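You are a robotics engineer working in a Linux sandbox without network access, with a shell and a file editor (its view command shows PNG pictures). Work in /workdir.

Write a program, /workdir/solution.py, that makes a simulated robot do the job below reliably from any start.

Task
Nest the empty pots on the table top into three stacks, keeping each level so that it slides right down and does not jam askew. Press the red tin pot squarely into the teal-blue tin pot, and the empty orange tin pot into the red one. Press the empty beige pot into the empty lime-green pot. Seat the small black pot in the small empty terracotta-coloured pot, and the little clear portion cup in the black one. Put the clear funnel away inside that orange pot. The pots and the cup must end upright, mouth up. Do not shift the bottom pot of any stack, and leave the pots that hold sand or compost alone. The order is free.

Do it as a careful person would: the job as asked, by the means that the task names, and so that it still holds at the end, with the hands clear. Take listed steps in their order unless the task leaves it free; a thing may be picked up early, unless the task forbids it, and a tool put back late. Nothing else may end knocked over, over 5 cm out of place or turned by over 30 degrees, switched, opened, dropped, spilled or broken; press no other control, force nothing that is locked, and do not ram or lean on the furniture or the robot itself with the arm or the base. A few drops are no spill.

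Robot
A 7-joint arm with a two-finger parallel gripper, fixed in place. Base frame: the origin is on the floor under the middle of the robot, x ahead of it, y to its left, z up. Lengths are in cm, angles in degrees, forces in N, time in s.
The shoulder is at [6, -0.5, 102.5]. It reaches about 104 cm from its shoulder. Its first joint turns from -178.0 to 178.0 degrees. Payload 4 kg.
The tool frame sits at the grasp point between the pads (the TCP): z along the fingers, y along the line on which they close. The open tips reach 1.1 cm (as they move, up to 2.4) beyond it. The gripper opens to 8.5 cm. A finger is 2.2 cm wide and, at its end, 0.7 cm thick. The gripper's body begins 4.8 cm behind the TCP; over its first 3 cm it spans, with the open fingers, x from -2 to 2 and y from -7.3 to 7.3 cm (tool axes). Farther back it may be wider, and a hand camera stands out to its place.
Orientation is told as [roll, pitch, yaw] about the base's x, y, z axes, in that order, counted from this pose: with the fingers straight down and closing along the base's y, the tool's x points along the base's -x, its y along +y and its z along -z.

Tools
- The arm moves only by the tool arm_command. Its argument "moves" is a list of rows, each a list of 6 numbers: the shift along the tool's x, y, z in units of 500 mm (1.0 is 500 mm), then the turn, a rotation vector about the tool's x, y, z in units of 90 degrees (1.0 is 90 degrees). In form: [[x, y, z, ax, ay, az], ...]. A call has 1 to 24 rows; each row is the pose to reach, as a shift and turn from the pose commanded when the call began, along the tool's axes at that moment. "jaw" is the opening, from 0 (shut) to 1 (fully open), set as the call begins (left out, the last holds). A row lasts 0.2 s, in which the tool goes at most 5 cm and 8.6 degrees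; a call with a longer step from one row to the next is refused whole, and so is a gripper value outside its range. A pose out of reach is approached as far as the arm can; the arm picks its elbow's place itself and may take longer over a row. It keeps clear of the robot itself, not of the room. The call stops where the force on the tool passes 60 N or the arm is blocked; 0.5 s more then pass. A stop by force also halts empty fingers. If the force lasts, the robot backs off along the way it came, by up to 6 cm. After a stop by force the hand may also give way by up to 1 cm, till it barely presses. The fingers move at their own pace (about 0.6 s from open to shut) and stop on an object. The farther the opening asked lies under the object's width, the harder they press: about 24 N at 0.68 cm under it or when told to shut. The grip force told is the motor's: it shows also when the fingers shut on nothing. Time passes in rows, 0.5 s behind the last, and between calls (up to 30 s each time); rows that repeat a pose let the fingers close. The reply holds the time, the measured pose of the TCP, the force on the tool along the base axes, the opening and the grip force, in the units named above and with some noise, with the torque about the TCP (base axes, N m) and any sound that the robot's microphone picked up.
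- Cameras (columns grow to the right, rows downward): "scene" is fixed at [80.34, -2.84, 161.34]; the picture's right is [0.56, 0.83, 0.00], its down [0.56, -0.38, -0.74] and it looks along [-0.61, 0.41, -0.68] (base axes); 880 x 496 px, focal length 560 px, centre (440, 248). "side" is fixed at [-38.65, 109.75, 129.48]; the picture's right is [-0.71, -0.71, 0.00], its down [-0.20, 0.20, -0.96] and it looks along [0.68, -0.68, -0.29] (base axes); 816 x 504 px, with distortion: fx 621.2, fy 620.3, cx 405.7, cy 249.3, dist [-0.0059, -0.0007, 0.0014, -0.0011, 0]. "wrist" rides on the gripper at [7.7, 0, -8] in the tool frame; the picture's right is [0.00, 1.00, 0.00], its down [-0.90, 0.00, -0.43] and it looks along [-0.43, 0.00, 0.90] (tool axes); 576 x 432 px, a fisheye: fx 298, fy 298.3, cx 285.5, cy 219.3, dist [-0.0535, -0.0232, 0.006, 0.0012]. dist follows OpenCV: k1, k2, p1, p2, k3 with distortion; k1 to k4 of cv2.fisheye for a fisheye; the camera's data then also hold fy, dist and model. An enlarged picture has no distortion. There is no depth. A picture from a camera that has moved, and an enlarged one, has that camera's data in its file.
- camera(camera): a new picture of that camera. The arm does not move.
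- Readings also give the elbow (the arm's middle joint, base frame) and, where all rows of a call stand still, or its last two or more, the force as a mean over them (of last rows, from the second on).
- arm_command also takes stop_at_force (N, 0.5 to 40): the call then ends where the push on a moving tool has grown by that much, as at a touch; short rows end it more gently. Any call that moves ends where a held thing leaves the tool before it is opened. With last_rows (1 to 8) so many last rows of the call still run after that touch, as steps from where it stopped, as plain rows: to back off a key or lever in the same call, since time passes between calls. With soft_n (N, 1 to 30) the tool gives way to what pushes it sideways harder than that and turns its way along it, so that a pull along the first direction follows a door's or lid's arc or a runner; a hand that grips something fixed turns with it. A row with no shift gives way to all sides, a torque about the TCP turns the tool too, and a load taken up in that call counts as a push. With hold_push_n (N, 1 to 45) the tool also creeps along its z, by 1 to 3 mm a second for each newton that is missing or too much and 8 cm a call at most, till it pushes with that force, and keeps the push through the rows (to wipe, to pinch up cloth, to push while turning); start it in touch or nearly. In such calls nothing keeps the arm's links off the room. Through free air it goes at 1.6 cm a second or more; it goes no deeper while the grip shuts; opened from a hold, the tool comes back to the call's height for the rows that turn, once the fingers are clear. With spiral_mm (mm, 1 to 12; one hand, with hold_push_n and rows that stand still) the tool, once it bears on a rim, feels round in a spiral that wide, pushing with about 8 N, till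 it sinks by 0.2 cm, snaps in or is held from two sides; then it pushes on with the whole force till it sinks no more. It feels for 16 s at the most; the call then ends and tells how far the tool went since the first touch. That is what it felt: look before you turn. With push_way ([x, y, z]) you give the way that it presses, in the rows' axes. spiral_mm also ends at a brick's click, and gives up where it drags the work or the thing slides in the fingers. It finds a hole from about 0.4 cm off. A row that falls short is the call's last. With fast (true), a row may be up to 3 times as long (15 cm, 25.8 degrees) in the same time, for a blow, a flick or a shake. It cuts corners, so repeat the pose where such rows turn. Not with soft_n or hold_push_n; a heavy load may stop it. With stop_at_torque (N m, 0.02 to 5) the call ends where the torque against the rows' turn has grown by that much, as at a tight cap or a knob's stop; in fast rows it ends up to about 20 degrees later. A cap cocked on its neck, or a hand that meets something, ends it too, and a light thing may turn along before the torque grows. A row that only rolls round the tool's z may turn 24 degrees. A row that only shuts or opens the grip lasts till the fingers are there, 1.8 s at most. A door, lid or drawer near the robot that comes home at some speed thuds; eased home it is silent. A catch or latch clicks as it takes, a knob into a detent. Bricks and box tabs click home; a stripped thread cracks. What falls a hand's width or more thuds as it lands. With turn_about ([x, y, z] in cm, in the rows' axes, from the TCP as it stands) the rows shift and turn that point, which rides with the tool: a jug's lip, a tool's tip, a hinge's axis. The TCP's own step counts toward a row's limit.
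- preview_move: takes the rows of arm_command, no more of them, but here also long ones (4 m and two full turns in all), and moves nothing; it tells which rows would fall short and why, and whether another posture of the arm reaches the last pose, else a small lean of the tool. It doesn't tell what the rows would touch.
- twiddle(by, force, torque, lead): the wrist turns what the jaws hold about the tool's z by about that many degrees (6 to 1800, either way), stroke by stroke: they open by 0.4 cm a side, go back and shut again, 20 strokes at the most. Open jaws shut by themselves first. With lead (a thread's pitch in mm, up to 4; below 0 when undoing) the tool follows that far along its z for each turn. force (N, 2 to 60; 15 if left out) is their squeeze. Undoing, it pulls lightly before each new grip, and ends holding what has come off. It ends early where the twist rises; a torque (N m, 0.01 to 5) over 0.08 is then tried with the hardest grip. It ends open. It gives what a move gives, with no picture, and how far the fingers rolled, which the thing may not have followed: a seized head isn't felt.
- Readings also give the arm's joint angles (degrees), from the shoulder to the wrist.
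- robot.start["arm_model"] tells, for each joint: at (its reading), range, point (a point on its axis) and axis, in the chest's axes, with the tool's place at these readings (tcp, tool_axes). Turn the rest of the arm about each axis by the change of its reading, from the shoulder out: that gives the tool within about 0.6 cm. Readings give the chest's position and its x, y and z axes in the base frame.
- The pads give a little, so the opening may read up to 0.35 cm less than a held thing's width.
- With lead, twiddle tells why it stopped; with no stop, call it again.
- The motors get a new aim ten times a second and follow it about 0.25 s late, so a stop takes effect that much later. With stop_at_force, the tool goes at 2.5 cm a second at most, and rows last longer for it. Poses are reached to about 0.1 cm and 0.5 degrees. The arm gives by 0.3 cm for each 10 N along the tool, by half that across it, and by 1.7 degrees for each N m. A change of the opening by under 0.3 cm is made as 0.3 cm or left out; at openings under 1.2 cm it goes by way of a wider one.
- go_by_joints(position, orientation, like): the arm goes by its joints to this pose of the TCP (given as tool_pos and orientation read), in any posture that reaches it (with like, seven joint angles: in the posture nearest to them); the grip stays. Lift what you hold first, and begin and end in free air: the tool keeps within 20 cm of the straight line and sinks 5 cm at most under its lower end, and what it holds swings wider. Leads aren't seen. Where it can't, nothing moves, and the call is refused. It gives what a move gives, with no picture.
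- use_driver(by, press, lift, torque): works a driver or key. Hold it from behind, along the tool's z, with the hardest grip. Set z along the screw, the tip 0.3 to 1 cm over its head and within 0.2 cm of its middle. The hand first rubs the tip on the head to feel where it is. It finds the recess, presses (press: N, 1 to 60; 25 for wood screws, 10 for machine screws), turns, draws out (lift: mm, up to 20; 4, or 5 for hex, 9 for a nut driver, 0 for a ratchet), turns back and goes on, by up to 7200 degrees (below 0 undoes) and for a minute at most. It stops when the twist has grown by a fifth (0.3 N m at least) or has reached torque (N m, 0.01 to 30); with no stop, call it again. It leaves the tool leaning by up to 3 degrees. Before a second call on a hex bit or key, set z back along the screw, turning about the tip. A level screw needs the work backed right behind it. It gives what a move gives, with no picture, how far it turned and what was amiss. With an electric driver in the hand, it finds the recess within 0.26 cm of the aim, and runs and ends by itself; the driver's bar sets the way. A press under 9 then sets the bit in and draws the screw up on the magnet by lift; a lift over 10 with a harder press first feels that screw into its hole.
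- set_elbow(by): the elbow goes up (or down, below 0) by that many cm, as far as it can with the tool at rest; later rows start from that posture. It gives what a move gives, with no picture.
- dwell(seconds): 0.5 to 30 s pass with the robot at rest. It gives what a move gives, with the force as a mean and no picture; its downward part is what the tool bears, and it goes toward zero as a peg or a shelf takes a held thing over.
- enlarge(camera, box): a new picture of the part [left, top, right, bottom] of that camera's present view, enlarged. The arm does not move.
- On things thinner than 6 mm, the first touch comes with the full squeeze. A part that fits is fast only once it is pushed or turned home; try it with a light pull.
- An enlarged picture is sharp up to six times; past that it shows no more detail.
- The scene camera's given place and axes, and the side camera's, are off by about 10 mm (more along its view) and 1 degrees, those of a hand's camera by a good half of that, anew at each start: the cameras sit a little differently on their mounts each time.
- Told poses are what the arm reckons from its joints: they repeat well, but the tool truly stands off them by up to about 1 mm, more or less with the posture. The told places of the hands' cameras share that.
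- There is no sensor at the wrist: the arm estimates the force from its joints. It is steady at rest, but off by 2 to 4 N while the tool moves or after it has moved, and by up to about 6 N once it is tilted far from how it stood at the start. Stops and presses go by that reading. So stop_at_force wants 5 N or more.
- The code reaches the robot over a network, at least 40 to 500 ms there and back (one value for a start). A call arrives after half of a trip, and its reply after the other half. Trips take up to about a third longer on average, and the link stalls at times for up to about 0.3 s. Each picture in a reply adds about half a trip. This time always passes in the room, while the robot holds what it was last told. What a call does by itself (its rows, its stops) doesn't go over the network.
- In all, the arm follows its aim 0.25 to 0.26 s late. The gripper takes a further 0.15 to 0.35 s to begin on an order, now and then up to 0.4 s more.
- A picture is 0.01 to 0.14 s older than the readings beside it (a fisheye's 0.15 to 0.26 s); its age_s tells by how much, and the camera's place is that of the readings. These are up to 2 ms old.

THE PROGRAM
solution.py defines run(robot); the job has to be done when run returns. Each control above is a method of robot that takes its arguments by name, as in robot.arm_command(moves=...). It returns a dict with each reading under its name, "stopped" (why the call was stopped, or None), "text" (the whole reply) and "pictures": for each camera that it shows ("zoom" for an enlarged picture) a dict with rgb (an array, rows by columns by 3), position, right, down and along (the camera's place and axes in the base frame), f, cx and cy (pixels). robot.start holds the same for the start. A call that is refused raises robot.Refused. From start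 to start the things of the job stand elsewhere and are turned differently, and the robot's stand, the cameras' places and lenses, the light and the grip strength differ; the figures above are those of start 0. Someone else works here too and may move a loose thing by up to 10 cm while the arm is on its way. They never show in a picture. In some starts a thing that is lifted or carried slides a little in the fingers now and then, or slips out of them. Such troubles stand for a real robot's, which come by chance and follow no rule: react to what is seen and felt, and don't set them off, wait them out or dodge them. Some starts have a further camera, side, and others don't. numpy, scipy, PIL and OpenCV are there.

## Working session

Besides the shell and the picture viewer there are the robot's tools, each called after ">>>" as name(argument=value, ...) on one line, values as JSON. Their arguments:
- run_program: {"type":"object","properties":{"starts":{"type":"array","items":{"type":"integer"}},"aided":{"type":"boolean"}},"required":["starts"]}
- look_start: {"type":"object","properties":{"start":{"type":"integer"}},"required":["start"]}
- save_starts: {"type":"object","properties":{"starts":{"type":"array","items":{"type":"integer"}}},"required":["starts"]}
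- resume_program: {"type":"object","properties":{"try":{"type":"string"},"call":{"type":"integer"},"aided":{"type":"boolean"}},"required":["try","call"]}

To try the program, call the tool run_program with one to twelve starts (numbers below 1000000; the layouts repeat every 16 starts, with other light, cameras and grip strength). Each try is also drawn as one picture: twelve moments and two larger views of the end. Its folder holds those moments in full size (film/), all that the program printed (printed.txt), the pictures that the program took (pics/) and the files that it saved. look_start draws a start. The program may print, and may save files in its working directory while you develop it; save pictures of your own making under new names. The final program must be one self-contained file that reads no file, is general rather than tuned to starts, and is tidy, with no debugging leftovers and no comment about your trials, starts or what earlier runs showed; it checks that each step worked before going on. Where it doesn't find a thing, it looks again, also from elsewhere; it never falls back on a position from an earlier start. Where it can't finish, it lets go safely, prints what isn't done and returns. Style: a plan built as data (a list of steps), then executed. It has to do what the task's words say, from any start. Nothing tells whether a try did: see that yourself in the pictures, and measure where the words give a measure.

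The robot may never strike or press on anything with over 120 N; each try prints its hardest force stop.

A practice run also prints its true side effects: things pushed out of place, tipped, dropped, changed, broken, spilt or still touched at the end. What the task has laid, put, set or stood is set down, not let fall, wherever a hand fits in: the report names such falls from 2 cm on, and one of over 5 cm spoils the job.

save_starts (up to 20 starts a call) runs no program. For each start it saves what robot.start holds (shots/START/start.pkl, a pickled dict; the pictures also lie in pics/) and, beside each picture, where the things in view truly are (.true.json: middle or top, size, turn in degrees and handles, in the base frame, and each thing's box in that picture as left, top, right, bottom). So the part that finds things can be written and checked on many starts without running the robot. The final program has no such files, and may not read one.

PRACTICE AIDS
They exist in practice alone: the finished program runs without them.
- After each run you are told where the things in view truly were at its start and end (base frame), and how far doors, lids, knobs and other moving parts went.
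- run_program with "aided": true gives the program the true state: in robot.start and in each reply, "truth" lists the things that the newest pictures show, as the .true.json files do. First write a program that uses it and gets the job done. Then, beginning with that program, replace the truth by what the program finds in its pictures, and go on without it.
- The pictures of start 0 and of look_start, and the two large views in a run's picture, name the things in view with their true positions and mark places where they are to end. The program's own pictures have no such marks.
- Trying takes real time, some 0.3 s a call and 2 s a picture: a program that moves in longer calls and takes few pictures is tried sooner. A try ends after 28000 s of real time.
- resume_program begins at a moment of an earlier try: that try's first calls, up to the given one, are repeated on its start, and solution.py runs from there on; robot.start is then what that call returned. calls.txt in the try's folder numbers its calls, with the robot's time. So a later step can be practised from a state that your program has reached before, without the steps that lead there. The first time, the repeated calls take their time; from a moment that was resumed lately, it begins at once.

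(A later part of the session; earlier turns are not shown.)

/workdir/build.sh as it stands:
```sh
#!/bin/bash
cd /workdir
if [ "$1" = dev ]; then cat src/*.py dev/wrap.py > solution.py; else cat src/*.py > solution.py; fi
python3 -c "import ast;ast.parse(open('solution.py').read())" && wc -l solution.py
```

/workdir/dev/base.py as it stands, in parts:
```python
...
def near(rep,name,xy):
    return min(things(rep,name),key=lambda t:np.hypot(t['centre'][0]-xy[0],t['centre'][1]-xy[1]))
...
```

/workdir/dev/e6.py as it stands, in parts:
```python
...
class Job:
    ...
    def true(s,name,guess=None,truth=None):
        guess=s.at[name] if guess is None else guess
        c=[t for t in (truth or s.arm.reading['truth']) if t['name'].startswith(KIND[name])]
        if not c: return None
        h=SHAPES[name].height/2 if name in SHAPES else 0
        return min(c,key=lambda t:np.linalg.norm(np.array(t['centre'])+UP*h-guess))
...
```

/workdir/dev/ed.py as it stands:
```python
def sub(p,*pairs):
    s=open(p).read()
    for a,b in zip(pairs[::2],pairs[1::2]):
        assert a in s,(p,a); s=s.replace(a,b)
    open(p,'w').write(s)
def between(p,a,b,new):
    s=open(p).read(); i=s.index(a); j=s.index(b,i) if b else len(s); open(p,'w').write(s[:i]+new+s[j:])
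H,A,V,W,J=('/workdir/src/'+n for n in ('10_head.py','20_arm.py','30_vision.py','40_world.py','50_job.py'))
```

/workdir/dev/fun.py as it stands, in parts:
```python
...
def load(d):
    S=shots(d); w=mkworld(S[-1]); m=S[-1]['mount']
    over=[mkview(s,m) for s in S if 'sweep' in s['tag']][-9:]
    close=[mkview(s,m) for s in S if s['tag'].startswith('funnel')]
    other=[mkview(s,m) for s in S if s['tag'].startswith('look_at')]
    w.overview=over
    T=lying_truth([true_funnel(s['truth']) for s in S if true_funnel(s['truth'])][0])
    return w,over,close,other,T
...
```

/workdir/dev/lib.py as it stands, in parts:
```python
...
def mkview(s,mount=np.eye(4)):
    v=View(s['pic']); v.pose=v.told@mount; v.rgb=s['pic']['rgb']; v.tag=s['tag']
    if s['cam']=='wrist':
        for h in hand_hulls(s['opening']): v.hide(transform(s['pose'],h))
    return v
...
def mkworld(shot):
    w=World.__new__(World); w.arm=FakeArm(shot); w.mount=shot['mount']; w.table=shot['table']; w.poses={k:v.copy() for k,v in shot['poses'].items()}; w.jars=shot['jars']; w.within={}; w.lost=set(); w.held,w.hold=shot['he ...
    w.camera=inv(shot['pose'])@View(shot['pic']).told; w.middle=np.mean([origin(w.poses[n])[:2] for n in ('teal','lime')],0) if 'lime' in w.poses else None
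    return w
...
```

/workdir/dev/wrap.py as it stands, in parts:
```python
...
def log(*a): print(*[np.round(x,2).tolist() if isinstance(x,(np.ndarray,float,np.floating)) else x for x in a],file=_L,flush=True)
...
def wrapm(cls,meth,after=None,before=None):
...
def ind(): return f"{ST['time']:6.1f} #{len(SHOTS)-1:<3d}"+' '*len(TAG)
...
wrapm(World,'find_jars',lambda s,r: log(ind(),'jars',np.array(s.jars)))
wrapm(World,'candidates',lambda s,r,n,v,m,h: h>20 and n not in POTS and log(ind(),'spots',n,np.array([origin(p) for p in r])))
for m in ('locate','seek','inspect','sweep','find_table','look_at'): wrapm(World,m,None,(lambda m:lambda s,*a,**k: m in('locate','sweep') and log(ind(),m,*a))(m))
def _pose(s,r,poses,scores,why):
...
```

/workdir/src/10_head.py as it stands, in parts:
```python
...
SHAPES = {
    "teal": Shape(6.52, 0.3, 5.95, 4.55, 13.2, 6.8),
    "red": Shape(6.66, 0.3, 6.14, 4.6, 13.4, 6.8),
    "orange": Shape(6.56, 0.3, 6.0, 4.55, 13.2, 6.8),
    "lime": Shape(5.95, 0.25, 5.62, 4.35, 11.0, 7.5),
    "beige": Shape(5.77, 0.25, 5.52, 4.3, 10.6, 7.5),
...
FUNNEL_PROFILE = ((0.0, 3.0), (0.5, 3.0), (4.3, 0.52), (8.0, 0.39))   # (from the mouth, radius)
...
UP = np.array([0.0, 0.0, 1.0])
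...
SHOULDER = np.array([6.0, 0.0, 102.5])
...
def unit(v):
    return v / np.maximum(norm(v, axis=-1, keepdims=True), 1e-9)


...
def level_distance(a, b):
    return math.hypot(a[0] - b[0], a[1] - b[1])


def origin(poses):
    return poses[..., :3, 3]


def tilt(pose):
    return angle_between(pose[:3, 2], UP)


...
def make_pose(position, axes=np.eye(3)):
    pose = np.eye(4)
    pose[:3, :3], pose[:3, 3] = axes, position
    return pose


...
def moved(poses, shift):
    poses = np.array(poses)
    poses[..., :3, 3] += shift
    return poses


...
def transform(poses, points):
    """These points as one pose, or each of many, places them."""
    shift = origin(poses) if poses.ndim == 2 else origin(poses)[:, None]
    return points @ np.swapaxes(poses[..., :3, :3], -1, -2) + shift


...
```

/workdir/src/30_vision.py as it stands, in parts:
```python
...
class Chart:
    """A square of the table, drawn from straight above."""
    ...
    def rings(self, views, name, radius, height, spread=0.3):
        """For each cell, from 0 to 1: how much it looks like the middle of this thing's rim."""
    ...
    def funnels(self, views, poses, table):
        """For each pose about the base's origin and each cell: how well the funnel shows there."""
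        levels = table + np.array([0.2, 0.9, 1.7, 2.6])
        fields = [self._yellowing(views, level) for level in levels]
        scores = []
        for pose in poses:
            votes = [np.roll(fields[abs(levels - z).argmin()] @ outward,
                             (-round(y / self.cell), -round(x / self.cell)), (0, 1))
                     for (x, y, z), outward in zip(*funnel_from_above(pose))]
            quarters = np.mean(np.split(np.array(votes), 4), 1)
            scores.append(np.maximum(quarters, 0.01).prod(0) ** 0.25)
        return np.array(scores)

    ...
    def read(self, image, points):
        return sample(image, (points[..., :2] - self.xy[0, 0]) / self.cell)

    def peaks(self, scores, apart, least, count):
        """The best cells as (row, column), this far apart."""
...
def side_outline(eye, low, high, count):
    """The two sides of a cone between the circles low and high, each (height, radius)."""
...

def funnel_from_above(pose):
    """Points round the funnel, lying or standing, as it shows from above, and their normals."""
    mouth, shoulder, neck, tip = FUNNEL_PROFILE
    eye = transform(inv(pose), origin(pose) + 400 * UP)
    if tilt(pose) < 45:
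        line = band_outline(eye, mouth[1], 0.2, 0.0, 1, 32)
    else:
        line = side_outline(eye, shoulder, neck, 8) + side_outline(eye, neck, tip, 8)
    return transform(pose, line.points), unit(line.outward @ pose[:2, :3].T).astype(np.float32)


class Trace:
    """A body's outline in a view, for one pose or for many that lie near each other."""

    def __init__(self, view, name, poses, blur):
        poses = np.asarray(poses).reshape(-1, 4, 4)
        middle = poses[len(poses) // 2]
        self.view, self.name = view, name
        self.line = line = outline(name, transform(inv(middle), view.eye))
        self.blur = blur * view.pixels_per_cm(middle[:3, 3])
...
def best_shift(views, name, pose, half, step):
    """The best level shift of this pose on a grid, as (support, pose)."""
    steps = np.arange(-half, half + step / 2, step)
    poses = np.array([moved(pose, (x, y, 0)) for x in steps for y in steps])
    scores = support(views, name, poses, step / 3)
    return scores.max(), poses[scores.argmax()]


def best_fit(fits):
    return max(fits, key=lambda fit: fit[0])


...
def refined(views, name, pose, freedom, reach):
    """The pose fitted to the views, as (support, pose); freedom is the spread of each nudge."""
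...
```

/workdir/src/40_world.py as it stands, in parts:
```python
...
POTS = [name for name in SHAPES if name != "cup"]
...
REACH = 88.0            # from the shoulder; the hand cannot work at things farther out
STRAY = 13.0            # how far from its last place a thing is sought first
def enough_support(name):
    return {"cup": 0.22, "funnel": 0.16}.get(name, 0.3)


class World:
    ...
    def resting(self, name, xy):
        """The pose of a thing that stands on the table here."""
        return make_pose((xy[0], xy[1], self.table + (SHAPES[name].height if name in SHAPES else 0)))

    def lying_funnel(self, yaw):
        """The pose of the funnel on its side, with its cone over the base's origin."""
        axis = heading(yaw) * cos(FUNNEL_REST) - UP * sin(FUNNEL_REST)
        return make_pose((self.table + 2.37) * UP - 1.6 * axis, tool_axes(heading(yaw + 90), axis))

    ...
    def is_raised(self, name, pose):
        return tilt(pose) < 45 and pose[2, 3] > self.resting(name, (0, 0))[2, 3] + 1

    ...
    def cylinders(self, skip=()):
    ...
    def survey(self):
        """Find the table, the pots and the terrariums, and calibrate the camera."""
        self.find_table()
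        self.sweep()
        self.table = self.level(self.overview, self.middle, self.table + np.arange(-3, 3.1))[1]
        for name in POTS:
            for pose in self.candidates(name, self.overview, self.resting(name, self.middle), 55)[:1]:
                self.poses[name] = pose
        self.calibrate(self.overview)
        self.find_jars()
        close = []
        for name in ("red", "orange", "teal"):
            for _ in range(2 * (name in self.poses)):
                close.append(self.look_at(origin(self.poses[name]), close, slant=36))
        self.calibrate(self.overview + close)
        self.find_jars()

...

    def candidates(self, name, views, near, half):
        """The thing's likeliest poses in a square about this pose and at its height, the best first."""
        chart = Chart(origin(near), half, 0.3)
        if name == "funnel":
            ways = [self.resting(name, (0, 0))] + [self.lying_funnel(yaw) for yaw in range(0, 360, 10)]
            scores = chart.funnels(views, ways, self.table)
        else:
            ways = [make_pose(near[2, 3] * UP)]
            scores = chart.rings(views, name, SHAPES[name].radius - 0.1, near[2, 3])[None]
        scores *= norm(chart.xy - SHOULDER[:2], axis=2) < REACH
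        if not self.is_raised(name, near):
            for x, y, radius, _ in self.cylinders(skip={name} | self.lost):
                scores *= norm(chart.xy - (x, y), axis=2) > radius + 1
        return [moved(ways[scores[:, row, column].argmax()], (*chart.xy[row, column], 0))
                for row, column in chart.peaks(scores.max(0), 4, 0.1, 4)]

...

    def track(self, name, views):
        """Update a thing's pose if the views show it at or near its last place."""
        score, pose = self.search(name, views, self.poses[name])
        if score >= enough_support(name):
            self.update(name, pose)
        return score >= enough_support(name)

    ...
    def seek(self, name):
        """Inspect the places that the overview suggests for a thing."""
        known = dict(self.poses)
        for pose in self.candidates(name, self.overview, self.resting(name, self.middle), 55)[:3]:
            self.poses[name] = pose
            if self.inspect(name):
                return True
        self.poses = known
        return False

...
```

```bash
cd /workdir && cat > dev/s9.py <<'E'
exec(open('/workdir/dev/fun.py').read())
import pickle
G=pickle.load(open('/tmp/G.pkl','rb')); n={}
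for g in G:
    t=g['truth']
    if t['tilt']<160 or level_distance(origin(g['near']),t['centre'])>7 or '024_start37' in g['d']: continue
    n[g['d']]=n.get(g['d'],0)+1
    if n[g['d']]>(5 if '34' in g['d'] else 2): continue
    w=mkworld(g['shots'][0]); views=[mkview(s,w.mount) for s in g['shots']]
    row=''
    for vs in (views[:1],views[:2],views):
        p=best_shift(vs,'funnel',w.resting('funnel',t['centre']),2,0.2)[1]
        for fr,reach in (((.5,.5,0,0,0,0),.3),((.5,.5,.2,4,4,0),.8)):
            sc,q=refined(vs,'funnel',p,fr,reach)
            row+=f" | {sc:.2f} e{level_distance(transform(q,4*UP),t['centre']):.2f} t{tilt(q):4.1f}"
    print(g['d'][-11:],g['idx'][0],row)
E
python3 dev/s9.py
```

```text
026_start34 61  | 0.12 e1.77 t 0.0 | 0.26 e0.92 t 7.1 | 0.12 e0.85 t 0.0 | 0.26 e0.34 t 6.6 | 0.14 e0.31 t 0.0 | 0.32 e0.09 t 9.3
026_start34 74  | 0.09 e0.78 t 0.0 | 0.26 e0.39 t 9.0 | 0.14 e1.20 t 0.0 | 0.14 e1.27 t 3.7 | 0.12 e0.26 t 0.0 | 0.35 e0.11 t 8.6
026_start34 78  | 0.05 e2.45 t 0.0 | 0.06 e2.75 t 2.3 | 0.12 e1.19 t 0.0 | 0.23 e0.82 t11.3 | 0.13 e0.30 t 0.0 | 0.38 e0.11 t 7.6
026_start34 86  | 0.12 e1.01 t 0.0 | 0.26 e0.94 t 7.1 | 0.12 e1.24 t 0.0 | 0.24 e0.43 t 6.7 | 0.13 e0.65 t 0.0 | 0.31 e0.09 t 7.5
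026_start34 100  | 0.07 e0.64 t 0.0 | 0.26 e0.82 t 7.9 | 0.11 e0.41 t 0.0 | 0.35 e0.19 t 7.2 | 0.11 e0.71 t 0.0 | 0.23 e0.49 t 7.5
026_start37 60  | 0.27 e0.18 t 0.0 | 0.31 e0.63 t 0.3 | 0.19 e0.13 t 0.0 | 0.17 e0.09 t 2.9 | 0.19 e0.13 t 0.0 | 0.17 e0.09 t 2.9
026_start37 63  | 0.07 e0.17 t 0.0 | 0.07 e0.64 t 3.8 | 0.21 e0.07 t 0.0 | 0.22 e0.04 t 0.6 | 0.21 e0.07 t 0.0 | 0.22 e0.04 t 0.6
026_start39 58  | 0.31 e0.20 t 0.0 | 0.31 e0.44 t 0.7 | 0.29 e0.07 t 0.0 | 0.29 e0.10 t 0.5 | 0.29 e0.07 t 0.0 | 0.29 e0.10 t 0.5
026_start39 61  | 0.12 e0.02 t 0.0 | 0.12 e0.41 t 5.5 | 0.22 e0.07 t 0.0 | 0.22 e0.05 t 0.4 | 0.22 e0.07 t 0.0 | 0.22 e0.05 t 0.4
026_start44 58  | 0.31 e0.10 t 0.0 | 0.34 e0.65 t 0.4 | 0.29 e0.10 t 0.0 | 0.29 e0.12 t 0.3 | 0.29 e0.10 t 0.0 | 0.29 e0.12 t 0.3
026_start44 61  | 0.14 e0.16 t 0.0 | 0.16 e0.37 t 1.4 | 0.26 e0.09 t 0.0 | 0.27 e0.12 t 0.2 | 0.26 e0.09 t 0.0 | 0.27 e0.12 t 0.2
026_start45 59  | 0.25 e0.23 t 0.0 | 0.29 e0.61 t 2.2 | 0.21 e0.24 t 0.0 | 0.21 e0.20 t 0.6 | 0.22 e0.16 t 0.0 | 0.22 e0.11 t 0.6
026_start45 82  | 0.24 e0.22 t 0.0 | 0.27 e0.50 t 0.9 | 0.30 e0.20 t 0.0 | 0.31 e0.16 t 0.3 | 0.32 e0.18 t 0.0 | 0.33 e0.15 t 0.3
026_start46 60  | 0.32 e0.13 t 0.0 | 0.33 e0.54 t 0.6 | 0.25 e0.12 t 0.0 | 0.26 e0.06 t 0.8 | 0.25 e0.12 t 0.0 | 0.26 e0.06 t 0.8
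026_start46 63  | 0.10 e0.19 t 0.0 | 0.10 e0.59 t 6.9 | 0.26 e0.13 t 0.0 | 0.26 e0.07 t 0.9 | 0.26 e0.13 t 0.0 | 0.26 e0.07 t 0.9
024_start42 58  | 0.23 e0.03 t 0.0 | 0.23 e0.54 t 2.2 | 0.29 e0.01 t 0.0 | 0.27 e0.08 t 0.6 | 0.25 e0.02 t 0.0 | 0.25 e0.01 t 0.3
024_start42 62  | 0.26 e0.12 t 0.0 | 0.26 e0.24 t 1.5 | 0.27 e0.09 t 0.0 | 0.27 e0.06 t 0.6 | 0.32 e0.03 t 0.0 | 0.32 e0.05 t 0.4
```

```bash
cd /workdir && python3 - <<'E'
exec(open('dev/ed.py').read())
between(V,'def funnel_from_above','class Trace','''def funnel_from_above(pose):
    """Points along the sides of the lying funnel as it shows from above, and their normals."""
    _, shoulder, neck, tip = FUNNEL_PROFILE
    eye = transform(inv(pose), origin(pose) + 400 * UP)
    line = side_outline(eye, shoulder, neck, 8) + side_outline(eye, neck, tip, 8)
    return transform(pose, line.points), unit(line.outward @ pose[:2, :3].T).astype(np.float32)


''')
sub(V,'''"""For each pose about the base's origin and each cell: how well the funnel shows there."""''','''"""For each lying pose about the base's origin and each cell: how well the funnel shows there."""''')
between(W,'    def candidates(','    def track(','''    def is_free(self, name, xy):
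        """For each of these places: whether it is within reach and not taken by another thing."""
        free = norm(xy - SHOULDER[:2], axis=-1) < REACH
        for x, y, radius, _ in self.cylinders(skip={name} | self.lost):
            free &= norm(xy - (x, y), axis=-1) > radius + 1
        return free

    def candidates(self, name, views, near, half, count=3):
        """The thing's likeliest poses in a square about this pose and at its height, the best first."""
        chart = Chart(origin(near), half, 0.3)
        if name == "funnel":
            ways = [self.lying_funnel(yaw) for yaw in range(0, 360, 10)]
            scores = chart.funnels(views, ways, self.table)
        else:
            ways = [make_pose(near[2, 3] * UP)]
            scores = chart.rings(views, name, SHAPES[name].radius - 0.1, near[2, 3])[None]
        if not self.is_raised(name, near):
            scores *= self.is_free(name, chart.xy)
        for row, column in chart.peaks(scores.max(0), 4, 0.1, count):
            yield moved(ways[scores[:, row, column].argmax()], (*chart.xy[row, column], 0))
        if name == "funnel":    # standing on its mouth, it shows only by its whole outline
            tiles = Chart(origin(near), 5.2 * round(half / 5.2 - 0.5), 5.2).xy.reshape(-1, 2)
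            fits = [best_shift(views, name, self.resting(name, xy), 2.6, 0.4) for xy in tiles]
            fits.sort(key=lambda fit: -fit[0])
            yield from [pose for _, pose in fits if self.is_free(name, origin(pose)[:2])][:count]

    def match(self, name, views, pose, half=1.0):
        """The thing's best pose near this one, at the same height, as (support, pose)."""
        pose = best_shift(views, name, pose, half, 0.2)[1]
        if tilt(pose) > 45:
            return refined(views, name, pose, (0.5, 0.5, 0, 0, 0, 8), 0.5)
        fit = refined(views, name, pose, (0.5, 0.5, 0, 0, 0, 0), 0.3)
        if name == "funnel" and len(views) > 1:     # it may stand askew on a stick
            askew = refined(views, name, pose, (0.5, 0.5, 0.2, 4, 4, 0), 0.8)
            return best_fit([fit, (askew[0] - 0.05, askew[1])])
        return fit

    def search(self, name, views, near):
        """The same for a thing that may have strayed."""
        fits = [self.match(name, views, near)]
        if fits[0][0] < 1.4 * enough_support(name) and (name in POTS or len(views) > 1):
            fits += [self.match(name, views, pose) for pose in self.candidates(name, views, near, STRAY)]
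        return best_fit(fits)

''')
sub(W,'self.resting(name, self.middle), 55)[:1]:','self.resting(name, self.middle), 55, 1):','self.resting(name, self.middle), 55)[:3]:','self.resting(name, self.middle), 55):')
sub('dev/wrap.py',"wrapm(World,'candidates',lambda s,r,n,v,m,h: h>20 and n not in POTS and log(ind(),'spots',n,np.array([origin(p) for p in r])))\n","")
E
cat > dev/s10.py <<'E'
exec(open('/workdir/dev/fun.py').read())
import pickle
G=pickle.load(open('/tmp/G.pkl','rb')); seen={}; neg=[]
for g in G:
    t=g['truth']; dist=level_distance(origin(g['near']),t['centre'])
    key=(g['d'],tuple(np.round(origin(g['near'])[:2]/3)))
    seen[key]=seen.get(key,0)+1
    if seen[key]>(2 if dist<3 else 1) or ('024' in g['d'] and dist<13 and g['idx'][0]>66): continue
    w=mkworld(g['shots'][0]); w.mount=g['shots'][0]['mount']; views=[mkview(s,w.mount) for s in g['shots']]
    row=''
    for k in range(2,len(views)+1,2):
        sc,p=w.search('funnel',views[:k],g['near']); e=level_distance(transform(p,4*UP),t['centre'])
        row+=f" | {sc:.2f} e{e:.2f} t{tilt(p):.0f}"
        if e>5: neg.append(round(float(sc),2))
    if dist<13: print(g['d'][-11:],g['idx'][0],t['tilt'],round(dist,1),row)
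print(sorted(neg)[::-1][:12],len(neg))
E
time python3 dev/s10.py
```

```text
026_start34 46 71 3.1  | 0.17 e0.22 t109
026_start34 61 171 1.4  | 0.19 e0.39 t8 | 0.27 e0.04 t8
026_start34 74 171 6.1  | 0.14 e1.22 t0 | 0.31 e0.11 t8
026_start34 78 171 4.7  | 0.24 e0.46 t8 | 0.34 e0.10 t8
026_start34 86 171 1.4  | 0.21 e0.16 t5 | 0.27 e0.08 t8
026_start34 127 171 4.9  | 0.30 e0.07 t8 | 0.25 e0.08 t8
026_start34 153 171 6.4  | 0.09 e4.00 t109 | 0.22 e0.13 t8
026_start37 48 71 3.0  | 0.26 e0.10 t109
026_start37 60 180 0.2  | 0.19 e0.18 t0
026_start37 63 180 0.2  | 0.21 e0.11 t0
026_start39 46 71 3.5  | 0.28 e0.08 t109
026_start39 58 180 1.3  | 0.29 e0.07 t0
026_start39 61 180 0.1  | 0.21 e0.08 t0
026_start44 46 71 3.0  | 0.30 e0.16 t109
026_start44 58 180 1.0  | 0.29 e0.10 t0
026_start44 61 180 0.1  | 0.25 e0.09 t0
026_start45 47 71 3.5  | 0.26 e0.12 t109
026_start45 59 180 2.2  | 0.21 e0.24 t0 | 0.22 e0.15 t0
026_start45 82 180 2.2  | 0.31 e0.20 t0 | 0.28 e0.15 t0
026_start46 48 71 3.4  | 0.30 e0.06 t109
026_start46 60 180 0.6  | 0.26 e0.10 t0
026_start46 63 180 0.1  | 0.26 e0.13 t0
024_start37 56 71 3.2  | 0.19 e0.06 t109
024_start37 59 180 0.3  | 0.23 e0.16 t0 | 0.24 e0.12 t0
024_start37 63 180 0.3  | 0.20 e5.43 t0 | 0.26 e5.37 t0
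024_start42 55 71 3.4  | 0.19 e0.10 t109
024_start42 58 180 1.5  | 0.28 e0.06 t0 | 0.25 e0.06 t0
024_start42 62 180 1.5  | 0.26 e0.04 t0 | 0.31 e0.04 t0
[0.26, 0.2, 0.15, 0.13, 0.13, 0.13, 0.12, 0.12, 0.12, 0.12, 0.11, 0.11] 45
real	2m34.035s
user	1m57.724s
sys	0m1.706s
```

```bash
cd /workdir && ./build.sh dev
```

```text
1697 solution.py
```

>>> run_program(starts=[34,45,48,50,52,55], aided=true)

```text
start 34: the program ran to its end; ended at 753 s after 318 calls; force stops 0; side effects: none; picture: runs/027_start34/film.png
truly, at the start (base frame, cm): tin plant pot middle [47.5, 38.4, 91.7], turned -25.0 degrees; tin plant pot middle [26.2, 33.2, 91.6], turned 135.0 degrees; tin plant pot middle [41.5, 16.6, 91.6], turned -85.0 degrees; fibre plant pot middle [46.4, 54.7, 90.3], turned 135.0 degrees; fibre plant pot middle [31.8, 48.8, 90.5], turned 135.0 degrees; spare nursery pot middle [61.5, 36.1, 88.1], turned 135.0 degrees; spare nursery pot middle [12.6, 69.9, 88.1], turned 116.0 degrees; portion cup middle [7.8, 61.5, 87.1], turned 135.0 degrees; funnel middle [20.9, 54.7, 86.6], turned 100.0 degrees; pebble middle [12.5, 45.2, 90.9], turned -57.0 degrees; terrarium middle [4.3, 45.4, 98.5], turned 135.0 degrees; pebble middle [3.3, 48.0, 91.0], turned -176.0 degrees; cork stopper middle [7.3, 27.9, 87.2], turned 135.0 degrees; cork stopper middle [17.8, 19.1, 87.2], turned -175.0 degrees; pebble middle [17.7, 53.6, 85.9], turned 173.0 degrees; planting stick middle [25.3, 19.1, 85.2], turned 99.0 degrees
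truly, at the end (base frame, cm): tin plant pot middle [26.2, 33.3, 95.4], turned 55.0 degrees; tin plant pot middle [26.2, 33.3, 91.6], turned 135.0 degrees; tin plant pot middle [26.2, 33.3, 98.2], turned -65.0 degrees; fibre plant pot middle [31.6, 48.7, 92.7], turned 36.0 degrees; fibre plant pot middle [31.6, 48.7, 90.5], turned 137.0 degrees; spare nursery pot middle [12.6, 69.8, 90.4], turned -164.0 degrees; spare nursery pot middle [12.6, 69.8, 88.1], turned 114.0 degrees; portion cup middle [12.6, 69.8, 89.8], turned -24.0 degrees; funnel middle [26.1, 33.3, 96.0], turned -76.0 degrees; pebble middle [12.5, 45.2, 90.9], turned -57.0 degrees; cork stopper middle [17.8, 19.1, 87.2], turned -175.0 degrees; cork stopper middle [7.3, 27.9, 87.2], turned 135.0 degrees; terrarium middle [4.3, 45.4, 98.5], turned 135.0 degrees; pebble middle [3.3, 48.0, 91.0], turned -176.0 degrees; planting stick middle [25.3, 19.1, 85.2], turned 99.0 degrees; pebble middle [17.7, 53.6, 85.9], turned 173.0 degrees
All steps are done.

start 45: the program ran to its end; ended at 667 s after 314 calls; force stops 0; side effects: none; picture: runs/027_start45/film.png
truly, at the start (base frame, cm): tin plant pot middle [51.0, 34.8, 91.7], turned -25.0 degrees; tin plant pot middle [29.7, 29.7, 91.6], turned 135.0 degrees; tin plant pot middle [44.3, 13.8, 91.6], turned 66.0 degrees; fibre plant pot middle [49.9, 51.1, 90.3], turned 135.0 degrees; fibre plant pot middle [35.4, 45.3, 90.5], turned 135.0 degrees; spare nursery pot middle [64.1, 27.2, 88.1], turned -28.0 degrees; spare nursery pot middle [16.3, 65.3, 88.1], turned 54.0 degrees; portion cup middle [11.3, 58.0, 87.1], turned 135.0 degrees; funnel middle [24.4, 51.2, 86.6], turned 100.0 degrees; pebble middle [16.0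, 41.7, 90.9], turned -57.0 degrees; planting stick middle [28.9, 15.6, 85.2], turned 99.0 degrees; cork stopper middle [21.3, 15.6, 87.2], turned -175.0 degrees; cork stopper middle [10.8, 24.4, 87.2], turned 135.0 degrees; planting stick middle [55.7, 39.2, 85.2], turned 105.0 degrees; pebble middle [21.3, 50.1, 85.9], turned 173.0 degrees; terrarium middle [7.9, 41.9, 98.5], turned 135.0 degrees
truly, at the end (base frame, cm): tin plant pot middle [29.8, 29.6, 95.4], turned -13.0 degrees; tin plant pot middle [29.8, 29.6, 91.6], turned 135.0 degrees; tin plant pot middle [29.8, 29.6, 98.3], turned 75.0 degrees; fibre plant pot middle [35.5, 45.4, 92.9], turned -152.0 degrees; fibre plant pot middle [35.5, 45.4, 90.5], turned 135.0 degrees; spare nursery pot middle [16.2, 65.5, 90.2], turned 22.0 degrees; spare nursery pot middle [16.2, 65.5, 88.1], turned 53.0 degrees; portion cup middle [16.2, 65.5, 89.6], turned -95.0 degrees; funnel middle [29.7, 29.6, 96.1], turned -46.0 degrees; cork stopper middle [21.3, 15.6, 87.2], turned -175.0 degrees; planting stick middle [28.9, 15.6, 85.2], turned 99.0 degrees; pebble middle [16.0, 41.7, 90.9], turned -57.0 degrees; cork stopper middle [10.8, 24.4, 87.2], turned 135.0 degrees; terrarium middle [7.9, 41.9, 98.5], turned 135.0 degrees; pebble middle [6.9, 44.4, 91.0], turned -176.0 degrees; pebble middle [21.3, 50.1, 85.9], turned 173.0 degrees
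All steps are done.

start 48: the program ran to its end; ended at 637 s after 305 calls; force stops 0; side effects: none; picture: runs/027_start48/film.png
truly, at the start (base frame, cm): tin plant pot middle [47.5, 45.4, 91.7], turned -25.0 degrees; tin plant pot middle [26.2, 40.3, 91.6], turned 135.0 degrees; tin plant pot middle [37.5, 22.7, 91.6], turned 44.0 degrees; fibre plant pot middle [46.4, 61.7, 90.3], turned 135.0 degrees; fibre plant pot middle [31.8, 55.9, 90.5], turned 135.0 degrees; spare nursery pot middle [61.5, 43.1, 88.1], turned 135.0 degrees; spare nursery pot middle [11.6, 76.2, 88.1], turned -43.0 degrees; portion cup middle [7.8, 68.6, 87.1], turned 135.0 degrees; funnel middle [20.9, 61.8, 86.6], turned 100.0 degrees; planting stick middle [25.3, 26.2, 85.2], turned 99.0 degrees; cork stopper middle [17.8, 26.2, 87.2], turned -175.0 degrees
truly, at the end (base frame, cm): tin plant pot middle [26.0, 40.2, 95.5], turned -5.0 degrees; tin plant pot middle [26.0, 40.2, 91.6], turned 134.0 degrees; tin plant pot middle [26.1, 40.2, 98.1], turned 103.0 degrees; fibre plant pot middle [31.7, 55.9, 93.0], turned 64.0 degrees; fibre plant pot middle [31.7, 55.8, 90.5], turned 137.0 degrees; spare nursery pot middle [11.4, 76.3, 90.6], turned -178.0 degrees; spare nursery pot middle [11.4, 76.3, 88.1], turned -43.0 degrees; portion cup middle [11.5, 76.3, 90.0], turned 50.0 degrees; funnel middle [25.9, 40.2, 95.8], turned -36.0 degrees; cork stopper middle [17.8, 26.2, 87.2], turned -175.0 degrees; planting stick middle [25.3, 26.2, 85.2], turned 99.0 degrees; cork stopper middle [7.3, 35.0, 87.2], turned 135.0 degrees; pebble middle [12.5, 52.3, 90.9], turned -57.0 degrees; terrarium middle [4.3, 52.5, 98.5], turned 135.0 degrees; pebble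 middle [3.3, 55.1, 91.0], turned -176.0 degrees
All steps are done.

start 50: the program ran to its end; ended at 671 s after 304 calls; force stops 0; side effects: none; picture: runs/027_start50/film.png
truly, at the start (base frame, cm): tin plant pot middle [47.5, 38.4, 91.7], turned -25.0 degrees; tin plant pot middle [26.2, 33.2, 91.6], turned 135.0 degrees; tin plant pot middle [41.5, 16.6, 91.6], turned -85.0 degrees; fibre plant pot middle [46.4, 54.7, 90.3], turned 135.0 degrees; fibre plant pot middle [31.8, 48.8, 90.5], turned 135.0 degrees; spare nursery pot middle [61.5, 36.1, 88.1], turned 135.0 degrees; spare nursery pot middle [12.6, 69.9, 88.1], turned 116.0 degrees; portion cup middle [7.8, 61.5, 87.1], turned 135.0 degrees; funnel middle [20.9, 54.7, 86.6], turned 100.0 degrees; planting stick middle [25.3, 19.1, 85.2], turned 99.0 degrees; cork stopper middle [17.8, 19.1, 87.2], turned -175.0 degrees; pebble middle [12.5, 45.2, 90.9], turned -57.0 degrees; planting stick middle [52.2, 42.7, 85.2], turned 105.0 degrees; cork stopper middle [7.3, 27.9, 87.2], turned 135.0 degrees; pebble middle [17.7, 53.6, 85.9], turned 173.0 degrees; planting stick middle [26.8, 56.7, 85.2], turned 78.0 degrees
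truly, at the end (base frame, cm): tin plant pot middle [26.5, 33.0, 95.4], turned 55.0 degrees; tin plant pot middle [26.5, 33.0, 91.6], turned 136.0 degrees; tin plant pot middle [26.5, 33.0, 98.2], turned -66.0 degrees; fibre plant pot middle [31.8, 48.6, 92.5], turned 36.0 degrees; fibre plant pot middle [31.8, 48.6, 90.5], turned 139.0 degrees; spare nursery pot middle [12.6, 69.9, 90.4], turned -163.0 degrees; spare nursery pot middle [12.6, 69.9, 88.1], turned 115.0 degrees; portion cup middle [12.7, 70.0, 89.8], turned 0.0 degrees; funnel middle [26.5, 33.1, 95.9], turned -73.0 degrees; cork stopper middle [17.8, 19.1, 87.2], turned -175.0 degrees; planting stick middle [25.3, 19.1, 85.2], turned 99.0 degrees; pebble middle [12.5, 45.2, 90.9], turned -57.0 degrees; cork stopper middle [7.3, 27.9, 87.2], turned 135.0 degrees; terrarium middle [4.3, 45.4, 98.5], turned 135.0 degrees; pebble middle [3.3, 48.0, 91.0], turned -176.0 degrees; pebble middle [17.7, 53.6, 85.9], turned 173.0 degrees
All steps are done.

start 52: the program ran to its end; ended at 591 s after 308 calls; force stops 0; side effects: none; picture: runs/027_start52/film.png
truly, at the start (base frame, cm): tin plant pot middle [43.9, 41.9, 91.7], turned -25.0 degrees; tin plant pot middle [22.6, 36.8, 91.6], turned 135.0 degrees; tin plant pot middle [34.0, 19.6, 91.6], turned -124.0 degrees; fibre plant pot middle [42.8, 58.2, 90.3], turned 135.0 degrees; fibre plant pot middle [28.3, 52.3, 90.5], turned 135.0 degrees; spare nursery pot middle [58.0, 39.6, 88.1], turned 135.0 degrees; spare nursery pot middle [12.3, 68.9, 88.1], turned -39.0 degrees; portion cup middle [4.2, 65.1, 87.1], turned 135.0 degrees; funnel middle [17.4, 58.2, 86.6], turned 100.0 degrees; pebble middle [8.9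, 48.8, 90.9], turned -57.0 degrees; cork stopper middle [3.8, 31.5, 87.2], turned 135.0 degrees; cork stopper middle [14.2, 22.7, 87.2], turned -175.0 degrees; terrarium middle [0.8, 48.9, 98.5], turned 135.0 degrees; pebble middle [-0.2, 51.5, 91.0], turned -176.0 degrees; planting stick middle [21.8, 22.6, 85.2], turned 99.0 degrees; pebble middle [14.2, 57.1, 85.9], turned 173.0 degrees
truly, at the end (base frame, cm): tin plant pot middle [23.0, 37.1, 95.4], turned 54.0 degrees; tin plant pot middle [23.0, 37.1, 91.6], turned 134.0 degrees; tin plant pot middle [23.0, 37.1, 98.3], turned -91.0 degrees; fibre plant pot middle [28.3, 52.0, 92.9], turned 28.0 degrees; fibre plant pot middle [28.2, 52.0, 90.5], turned 135.0 degrees; spare nursery pot middle [12.4, 68.9, 90.3], turned 165.0 degrees; spare nursery pot middle [12.4, 68.9, 88.1], turned -40.0 degrees; portion cup middle [12.5, 68.9, 89.7], turned 8.0 degrees; funnel middle [23.3, 37.2, 96.0], turned -64.0 degrees; cork stopper middle [14.2, 22.7, 87.2], turned -175.0 degrees; planting stick middle [21.8, 22.6, 85.2], turned 99.0 degrees; pebble middle [8.9, 48.8, 90.9], turned -57.0 degrees; cork stopper middle [3.8, 31.5, 87.2], turned 135.0 degrees; terrarium middle [0.8, 48.9, 98.5], turned 135.0 degrees; pebble middle [-0.2, 51.5, 91.0], turned -176.0 degrees
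All steps are done.

start 55: the program ran to its end; ended at 654 s after 321 calls; force stops 0; side effects: none; picture: runs/027_start55/film.png
truly, at the start (base frame, cm): tin plant pot middle [51.0, 34.8, 91.7], turned -25.0 degrees; tin plant pot middle [29.7, 29.7, 91.6], turned 135.0 degrees; tin plant pot middle [44.4, 12.6, 91.6], turned -90.0 degrees; fibre plant pot middle [49.9, 51.1, 90.3], turned 135.0 degrees; fibre plant pot middle [35.4, 45.3, 90.5], turned 135.0 degrees; spare nursery pot middle [65.1, 32.5, 88.1], turned 135.0 degrees; spare nursery pot middle [15.7, 65.8, 88.1], turned 45.0 degrees; portion cup middle [11.3, 58.0, 87.1], turned 135.0 degrees; funnel middle [24.4, 51.2, 86.6], turned 100.0 degrees; planting stick middle [28.9, 15.6, 85.2], turned 99.0 degrees; cork stopper middle [21.3, 15.6, 87.2], turned -175.0 degrees; pebble middle [16.0, 41.7, 90.9], turned -57.0 degrees; cork stopper middle [10.8, 24.4, 87.2], turned 135.0 degrees; planting stick middle [55.7, 39.2, 85.2], turned 105.0 degrees
truly, at the end (base frame, cm): tin plant pot middle [29.8, 29.6, 95.4], turned -13.0 degrees; tin plant pot middle [29.8, 29.6, 91.6], turned 136.0 degrees; tin plant pot middle [29.8, 29.6, 98.2], turned -83.0 degrees; fibre plant pot middle [35.3, 45.1, 93.1], turned 65.0 degrees; fibre plant pot middle [35.3, 45.1, 90.5], turned 136.0 degrees; spare nursery pot middle [15.7, 65.9, 90.5], turned 154.0 degrees; spare nursery pot middle [15.7, 65.9, 88.1], turned 44.0 degrees; portion cup middle [15.6, 65.9, 89.9], turned -94.0 degrees; funnel middle [29.8, 29.6, 95.9], turned 76.0 degrees; pebble middle [16.0, 41.7, 90.9], turned -57.0 degrees; terrarium middle [7.9, 41.9, 98.5], turned 135.0 degrees; cork stopper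 middle [21.3, 15.6, 87.2], turned -175.0 degrees; cork stopper middle [10.8, 24.4, 87.2], turned 135.0 degrees; pebble middle [6.9, 44.4, 91.0], turned -176.0 degrees; planting stick middle [28.9, 15.6, 85.2], turned 99.0 degrees; pebble middle [21.3, 50.1, 85.9], turned 173.0 degrees
press the beige pot into the lime-green one: the move was stopped: stopped in row 6: the held thing left the tool; the commanded pose is now the measured one
All steps are done.
```

View /workdir/runs/027_start55/film.png

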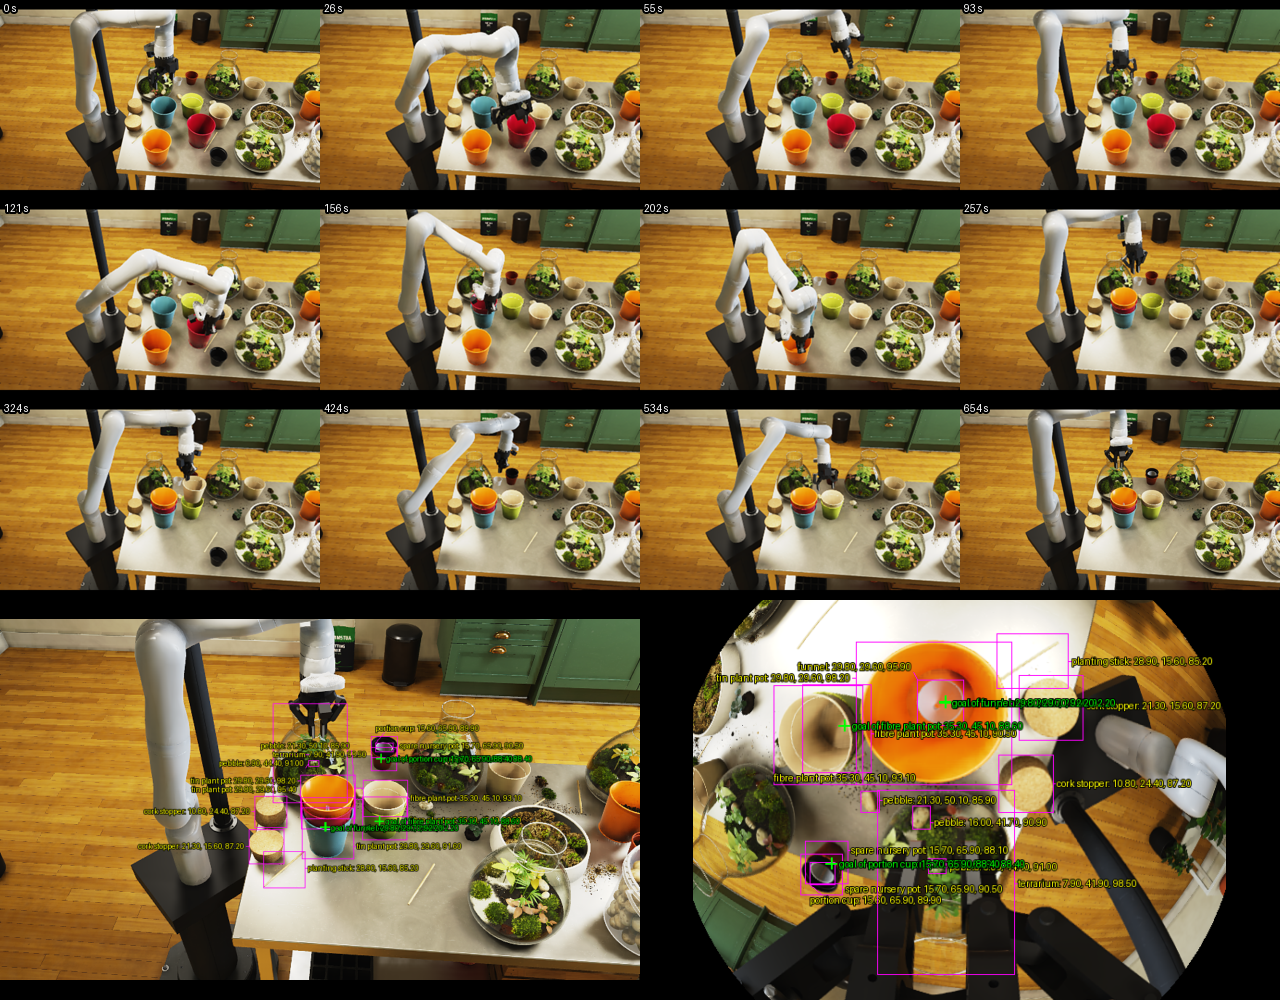

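```bash
cd /workdir; for d in runs/027*; do echo "## $d"; grep -E "carry_to|lower|pressed|opened|nested" $d/log.txt | grep -v funnel | head -20 | cut -c8-150 | sed 's/  */ /g' | grep -E "pressed|nested"; done; ls start0 start0/pics
```

```text
## runs/027_start34
#20 pressed z 101.65 F [0.4, -1.6, 16.3] w 0.29 37.8 err [0.04, -0.06, 0.05] tilt 0.4/1
#22 nested red 2 0.7 shift [-0.13, 0.1, 0.01] err [-0.08, 0.14, 0.14] tilt 0.8/0
#26 pressed z 105.4 F [0.2, -0.6, 16.7] w 0.57 41.2 err [0.21, 0.0, -0.01] tilt 0.2/1
#28 nested orange 2 0.53 shift [-0.09, -0.08, 0.49] err [-0.07, 0.05, 0.14] tilt 1.0/1
#32 pressed z 98.72 F [-2.1, -1.7, 17.0] w 0.39 38.8 err [0.01, 0.17, -0.17] tilt 0.7/0
#34 nested beige 2 0.59 shift [-0.25, -0.09, -0.19] err [-0.08, -0.02, 0.14] tilt 1.0/0
#38 pressed z 94.36 F [-1.5, -0.8, 11.5] w 0.57 41.1 err [-0.11, 0.2, -0.13] tilt 0.9/2
#40 nested black 2 0.62 shift [0.06, -0.07, 0.02] err [-0.1, 0.03, 0.05] tilt 0.2/0
## runs/027_start45
#20 pressed z 101.64 F [2.9, -0.3, 16.8] w 0.47 19.9 err [0.0, -0.16, -0.18] tilt 0.2/0
#22 nested red 2 0.7 shift [0.01, 0.06, 0.01] err [-0.05, -0.11, 0.13] tilt 0.2/0
#26 pressed z 105.51 F [3.8, -0.9, 16.4] w 0.47 19.7 err [0.17, -0.06, -0.24] tilt 0.2/1
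#28 nested orange 2 0.65 shift [-0.06, -0.11, 0.63] err [-0.05, -0.07, 0.17] tilt 0.7/0
#32 pressed z 98.87 F [1.7, -1.7, 16.3] w 0.36 18.2 err [0.12, -0.13, -0.25] tilt 0.8/1
#34 nested beige 2 0.58 shift [0.11, 0.02, 0.04] err [-0.1, -0.02, 0.17] tilt 1.9/1
#38 pressed z 94.1 F [1.5, -1.3, 11.6] w 0.5 20.0 err [0.09, -0.08, -0.18] tilt 0.7/1
#40 nested black 2 0.54 shift [-0.1, 0.18, -0.06] err [0.01, -0.13, 0.07] tilt 1.4/1
## runs/027_start48
#21 pressed z 101.77 F [-0.6, -3.4, 16.8] w 0.28 18.5 err [0.09, 0.08, -0.14] tilt 0.4/0
#23 nested red 2 0.69 shift [-0.11, -0.0, 0.08] err [0.01, 0.05, 0.06] tilt 0.5/0
#27 pressed z 105.21 F [2.4, 0.8, 17.4] w 0.55 21.5 err [-0.0, 0.23, -0.1] tilt 0.9/0
#29 nested orange 2 0.58 shift [0.08, -0.05, 0.16] err [-0.04, 0.09, -0.07] tilt 0.6/0
#33 pressed z 98.96 F [-2.4, -1.0, 16.8] w 0.37 19.2 err [-0.09, 0.11, -0.34] tilt 0.9/1
#35 nested beige 2 0.55 shift [-0.17, 0.03, 0.08] err [-0.19, -0.14, 0.06] tilt 0.6/0
#39 pressed z 94.33 F [0.0, -0.1, 10.5] w 0.55 20.9 err [0.01, 0.01, -0.28] tilt 0.9/1
#41 nested black 2 0.59 shift [-0.14, 0.1, 0.09] err [-0.04, -0.02, -0.04] tilt 1.0/0
## runs/027_start50
#20 pressed z 101.65 F [-0.1, 0.7, 17.2] w 0.29 32.5 err [0.09, 0.12, -0.12] tilt 0.6/1
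#22 nested red 2 0.69 shift [0.13, -0.15, 0.01] err [0.11, 0.08, 0.14] tilt 0.6/0
#26 pressed z 105.39 F [0.5, 0.9, 16.2] w 0.56 36.0 err [0.17, -0.07, -0.14] tilt 0.2/1
#28 nested orange 2 0.65 shift [0.08, -0.03, 0.41] err [0.2, 0.17, 0.15] tilt 1.2/1
#32 pressed z 98.59 F [-1.7, -2.9, 16.7] w 0.4 34.5 err [-0.07, 0.14, -0.04] tilt 0.5/0
#34 nested beige 2 0.54 shift [-0.01, -0.16, -0.41] err [0.08, -0.1, 0.12] tilt 1.1/0
#38 pressed z 94.04 F [-0.4, -1.0, 11.5] w 0.6 36.1 err [-0.05, 0.11, 0.07] tilt 1.0/0
#40 nested black 2 0.59 shift [0.13, 0.01, -0.06] err [0.11, -0.06, -0.03] tilt 0.4/0
## runs/027_start52
#20 pressed z 102.01 F [1.2, 0.8, 15.4] w 0.29 17.4 err [0.12, -0.07, -0.29] tilt 1.1/1
#22 nested red 2 0.69 shift [0.2, 0.27, 0.03] err [0.13, -0.02, 0.05] tilt 0.7/0
#26 pressed z 105.2 F [1.7, -0.6, 16.0] w 0.35 18.0 err [0.29, -0.03, -0.36] tilt 0.7/1
#28 nested orange 2 0.6 shift [0.11, 0.12, 0.59] err [0.16, -0.01, 0.04] tilt 0.9/1
#32 pressed z 99.23 F [-3.7, -2.1, 16.2] w 0.33 17.9 err [-0.02, 0.19, -0.17] tilt 0.7/2
#34 nested beige 2 0.57 shift [-0.05, -0.21, 0.05] err [0.12, -0.13, 0.07] tilt 1.6/0
#38 pressed z 93.95 F [-1.0, 0.6, 11.2] w 0.44 18.9 err [-0.03, 0.04, 0.03] tilt 0.5/1
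#40 nested black 2 0.62 shift [0.16, -0.06, -0.12] err [0.22, -0.12, -0.1] tilt 0.5/0
## runs/027_start55
#20 pressed z 101.57 F [1.9, -2.0, 16.0] w 0.47 34.2 err [0.07, 0.11, -0.14] tilt 0.4/0
#22 nested red 2 0.7 shift [0.0, 0.02, -0.02] err [0.01, 0.15, 0.12] tilt 0.7/0
#26 pressed z 105.37 F [1.6, -1.9, 16.5] w 0.4 33.5 err [0.17, 0.03, -0.07] tilt 0.5/1
#28 nested orange 2 0.67 shift [-0.04, -0.01, 0.44] err [0.04, 0.14, 0.16] tilt 0.8/0
#32 nested beige 2 0.0 shift [12.57, 4.73, -0.88] err [-2.28, -0.83, 1.87] tilt 2.7/0
#37 pressed z 99.16 F [-1.7, -3.1, 15.8] w 0.4 32.8 err [-0.06, 0.3, -0.12] tilt 0.8/1
#39 nested beige 2 0.57 shift [-0.08, -0.07, 0.22] err [-0.02, 0.02, 0.16] tilt 1.3/1
#43 pressed z 94.23 F [0.2, -1.3, 11.6] w 0.55 34.5 err [-0.1, 0.06, -0.26] tilt 0.8/0
start0:
pics

start0/pics:
000_scene.json
000_scene.png
000_side.json
000_side.png
000_wrist.json
000_wrist.png
```

```bash
cd /workdir && python3 - <<'E'
import cv2,json
im=cv2.imread('runs/027_start55/film.png'); print(im.shape)
a=cv2.resize(im[720:860,290:620],None,fx=4,fy=4,interpolation=cv2.INTER_CUBIC)
b=cv2.resize(im[670:900,820:1150],None,fx=4,fy=4,interpolation=cv2.INTER_CUBIC)
import numpy as np
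cv2.imwrite('v/a.png',np.vstack([a,b[:300],b[700:860]]))
E
ls shots 2>/dev/null | head -3; python3 - <<'E'
import json,glob
f=sorted(glob.glob('/workdir/shots/0/pics/*scene*true.json')); print(f)
if f:
    T=json.load(open(f[0])); T=T if isinstance(T,list) else T.get('things',T)
    for t in T:
        if any(k in str(t.get('name')) for k in ('pot','cup','funnel','goal')): print({k:v for k,v in t.items() if k!='box'})
E
```

```text
(1000, 1280, 3)
0
1
10
['/workdir/shots/0/pics/000_scene.true.json']
{'name': 'tin plant pot', 'centre': [47.5, 45.4, 91.7], 'size': [13.0, 12.7, 13.4], 'yaw': -25.0, 'tilt': 0, 'foot_top_z': [85.0, 98.4]}
{'name': 'tin plant pot', 'centre': [26.2, 40.3, 91.6], 'size': [12.9, 12.6, 13.2], 'yaw': 135.0, 'tilt': 0, 'foot_top_z': [85.0, 98.2]}
{'name': 'tin plant pot', 'centre': [37.5, 22.7, 91.6], 'size': [12.9, 12.6, 13.2], 'yaw': 44.0, 'tilt': 0, 'foot_top_z': [85.0, 98.2]}
{'name': 'fibre plant pot', 'centre': [46.4, 61.7, 90.3], 'size': [11.8, 11.5, 10.6], 'yaw': 135.0, 'tilt': 0, 'foot_top_z': [85.0, 95.6]}
{'name': 'fibre plant pot', 'centre': [31.8, 55.9, 90.5], 'size': [11.9, 11.6, 11.0], 'yaw': 135.0, 'tilt': 0, 'foot_top_z': [85.0, 96.0]}
{'name': 'spare nursery pot', 'centre': [61.5, 43.1, 88.1], 'size': [7.8, 7.8, 6.2], 'yaw': 135.0, 'tilt': 0, 'foot_top_z': [85.0, 91.2]}
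{'name': 'spare nursery pot', 'centre': [11.6, 76.2, 88.1], 'size': [7.8, 7.8, 6.2], 'yaw': -43.0, 'tilt': 0, 'foot_top_z': [85.0, 91.2]}
{'name': 'portion cup', 'centre': [7.8, 68.6, 87.1], 'size': [5.2, 5.2, 4.2], 'yaw': 135.0, 'tilt': 0, 'foot_top_z': [85.0, 89.2]}
{'name': 'funnel', 'centre': [20.9, 61.8, 86.6], 'size': [6.0, 6.0, 8.0], 'yaw': 100.0, 'tilt': 71, 'foot_top_z': [81.6, 91.6]}
```

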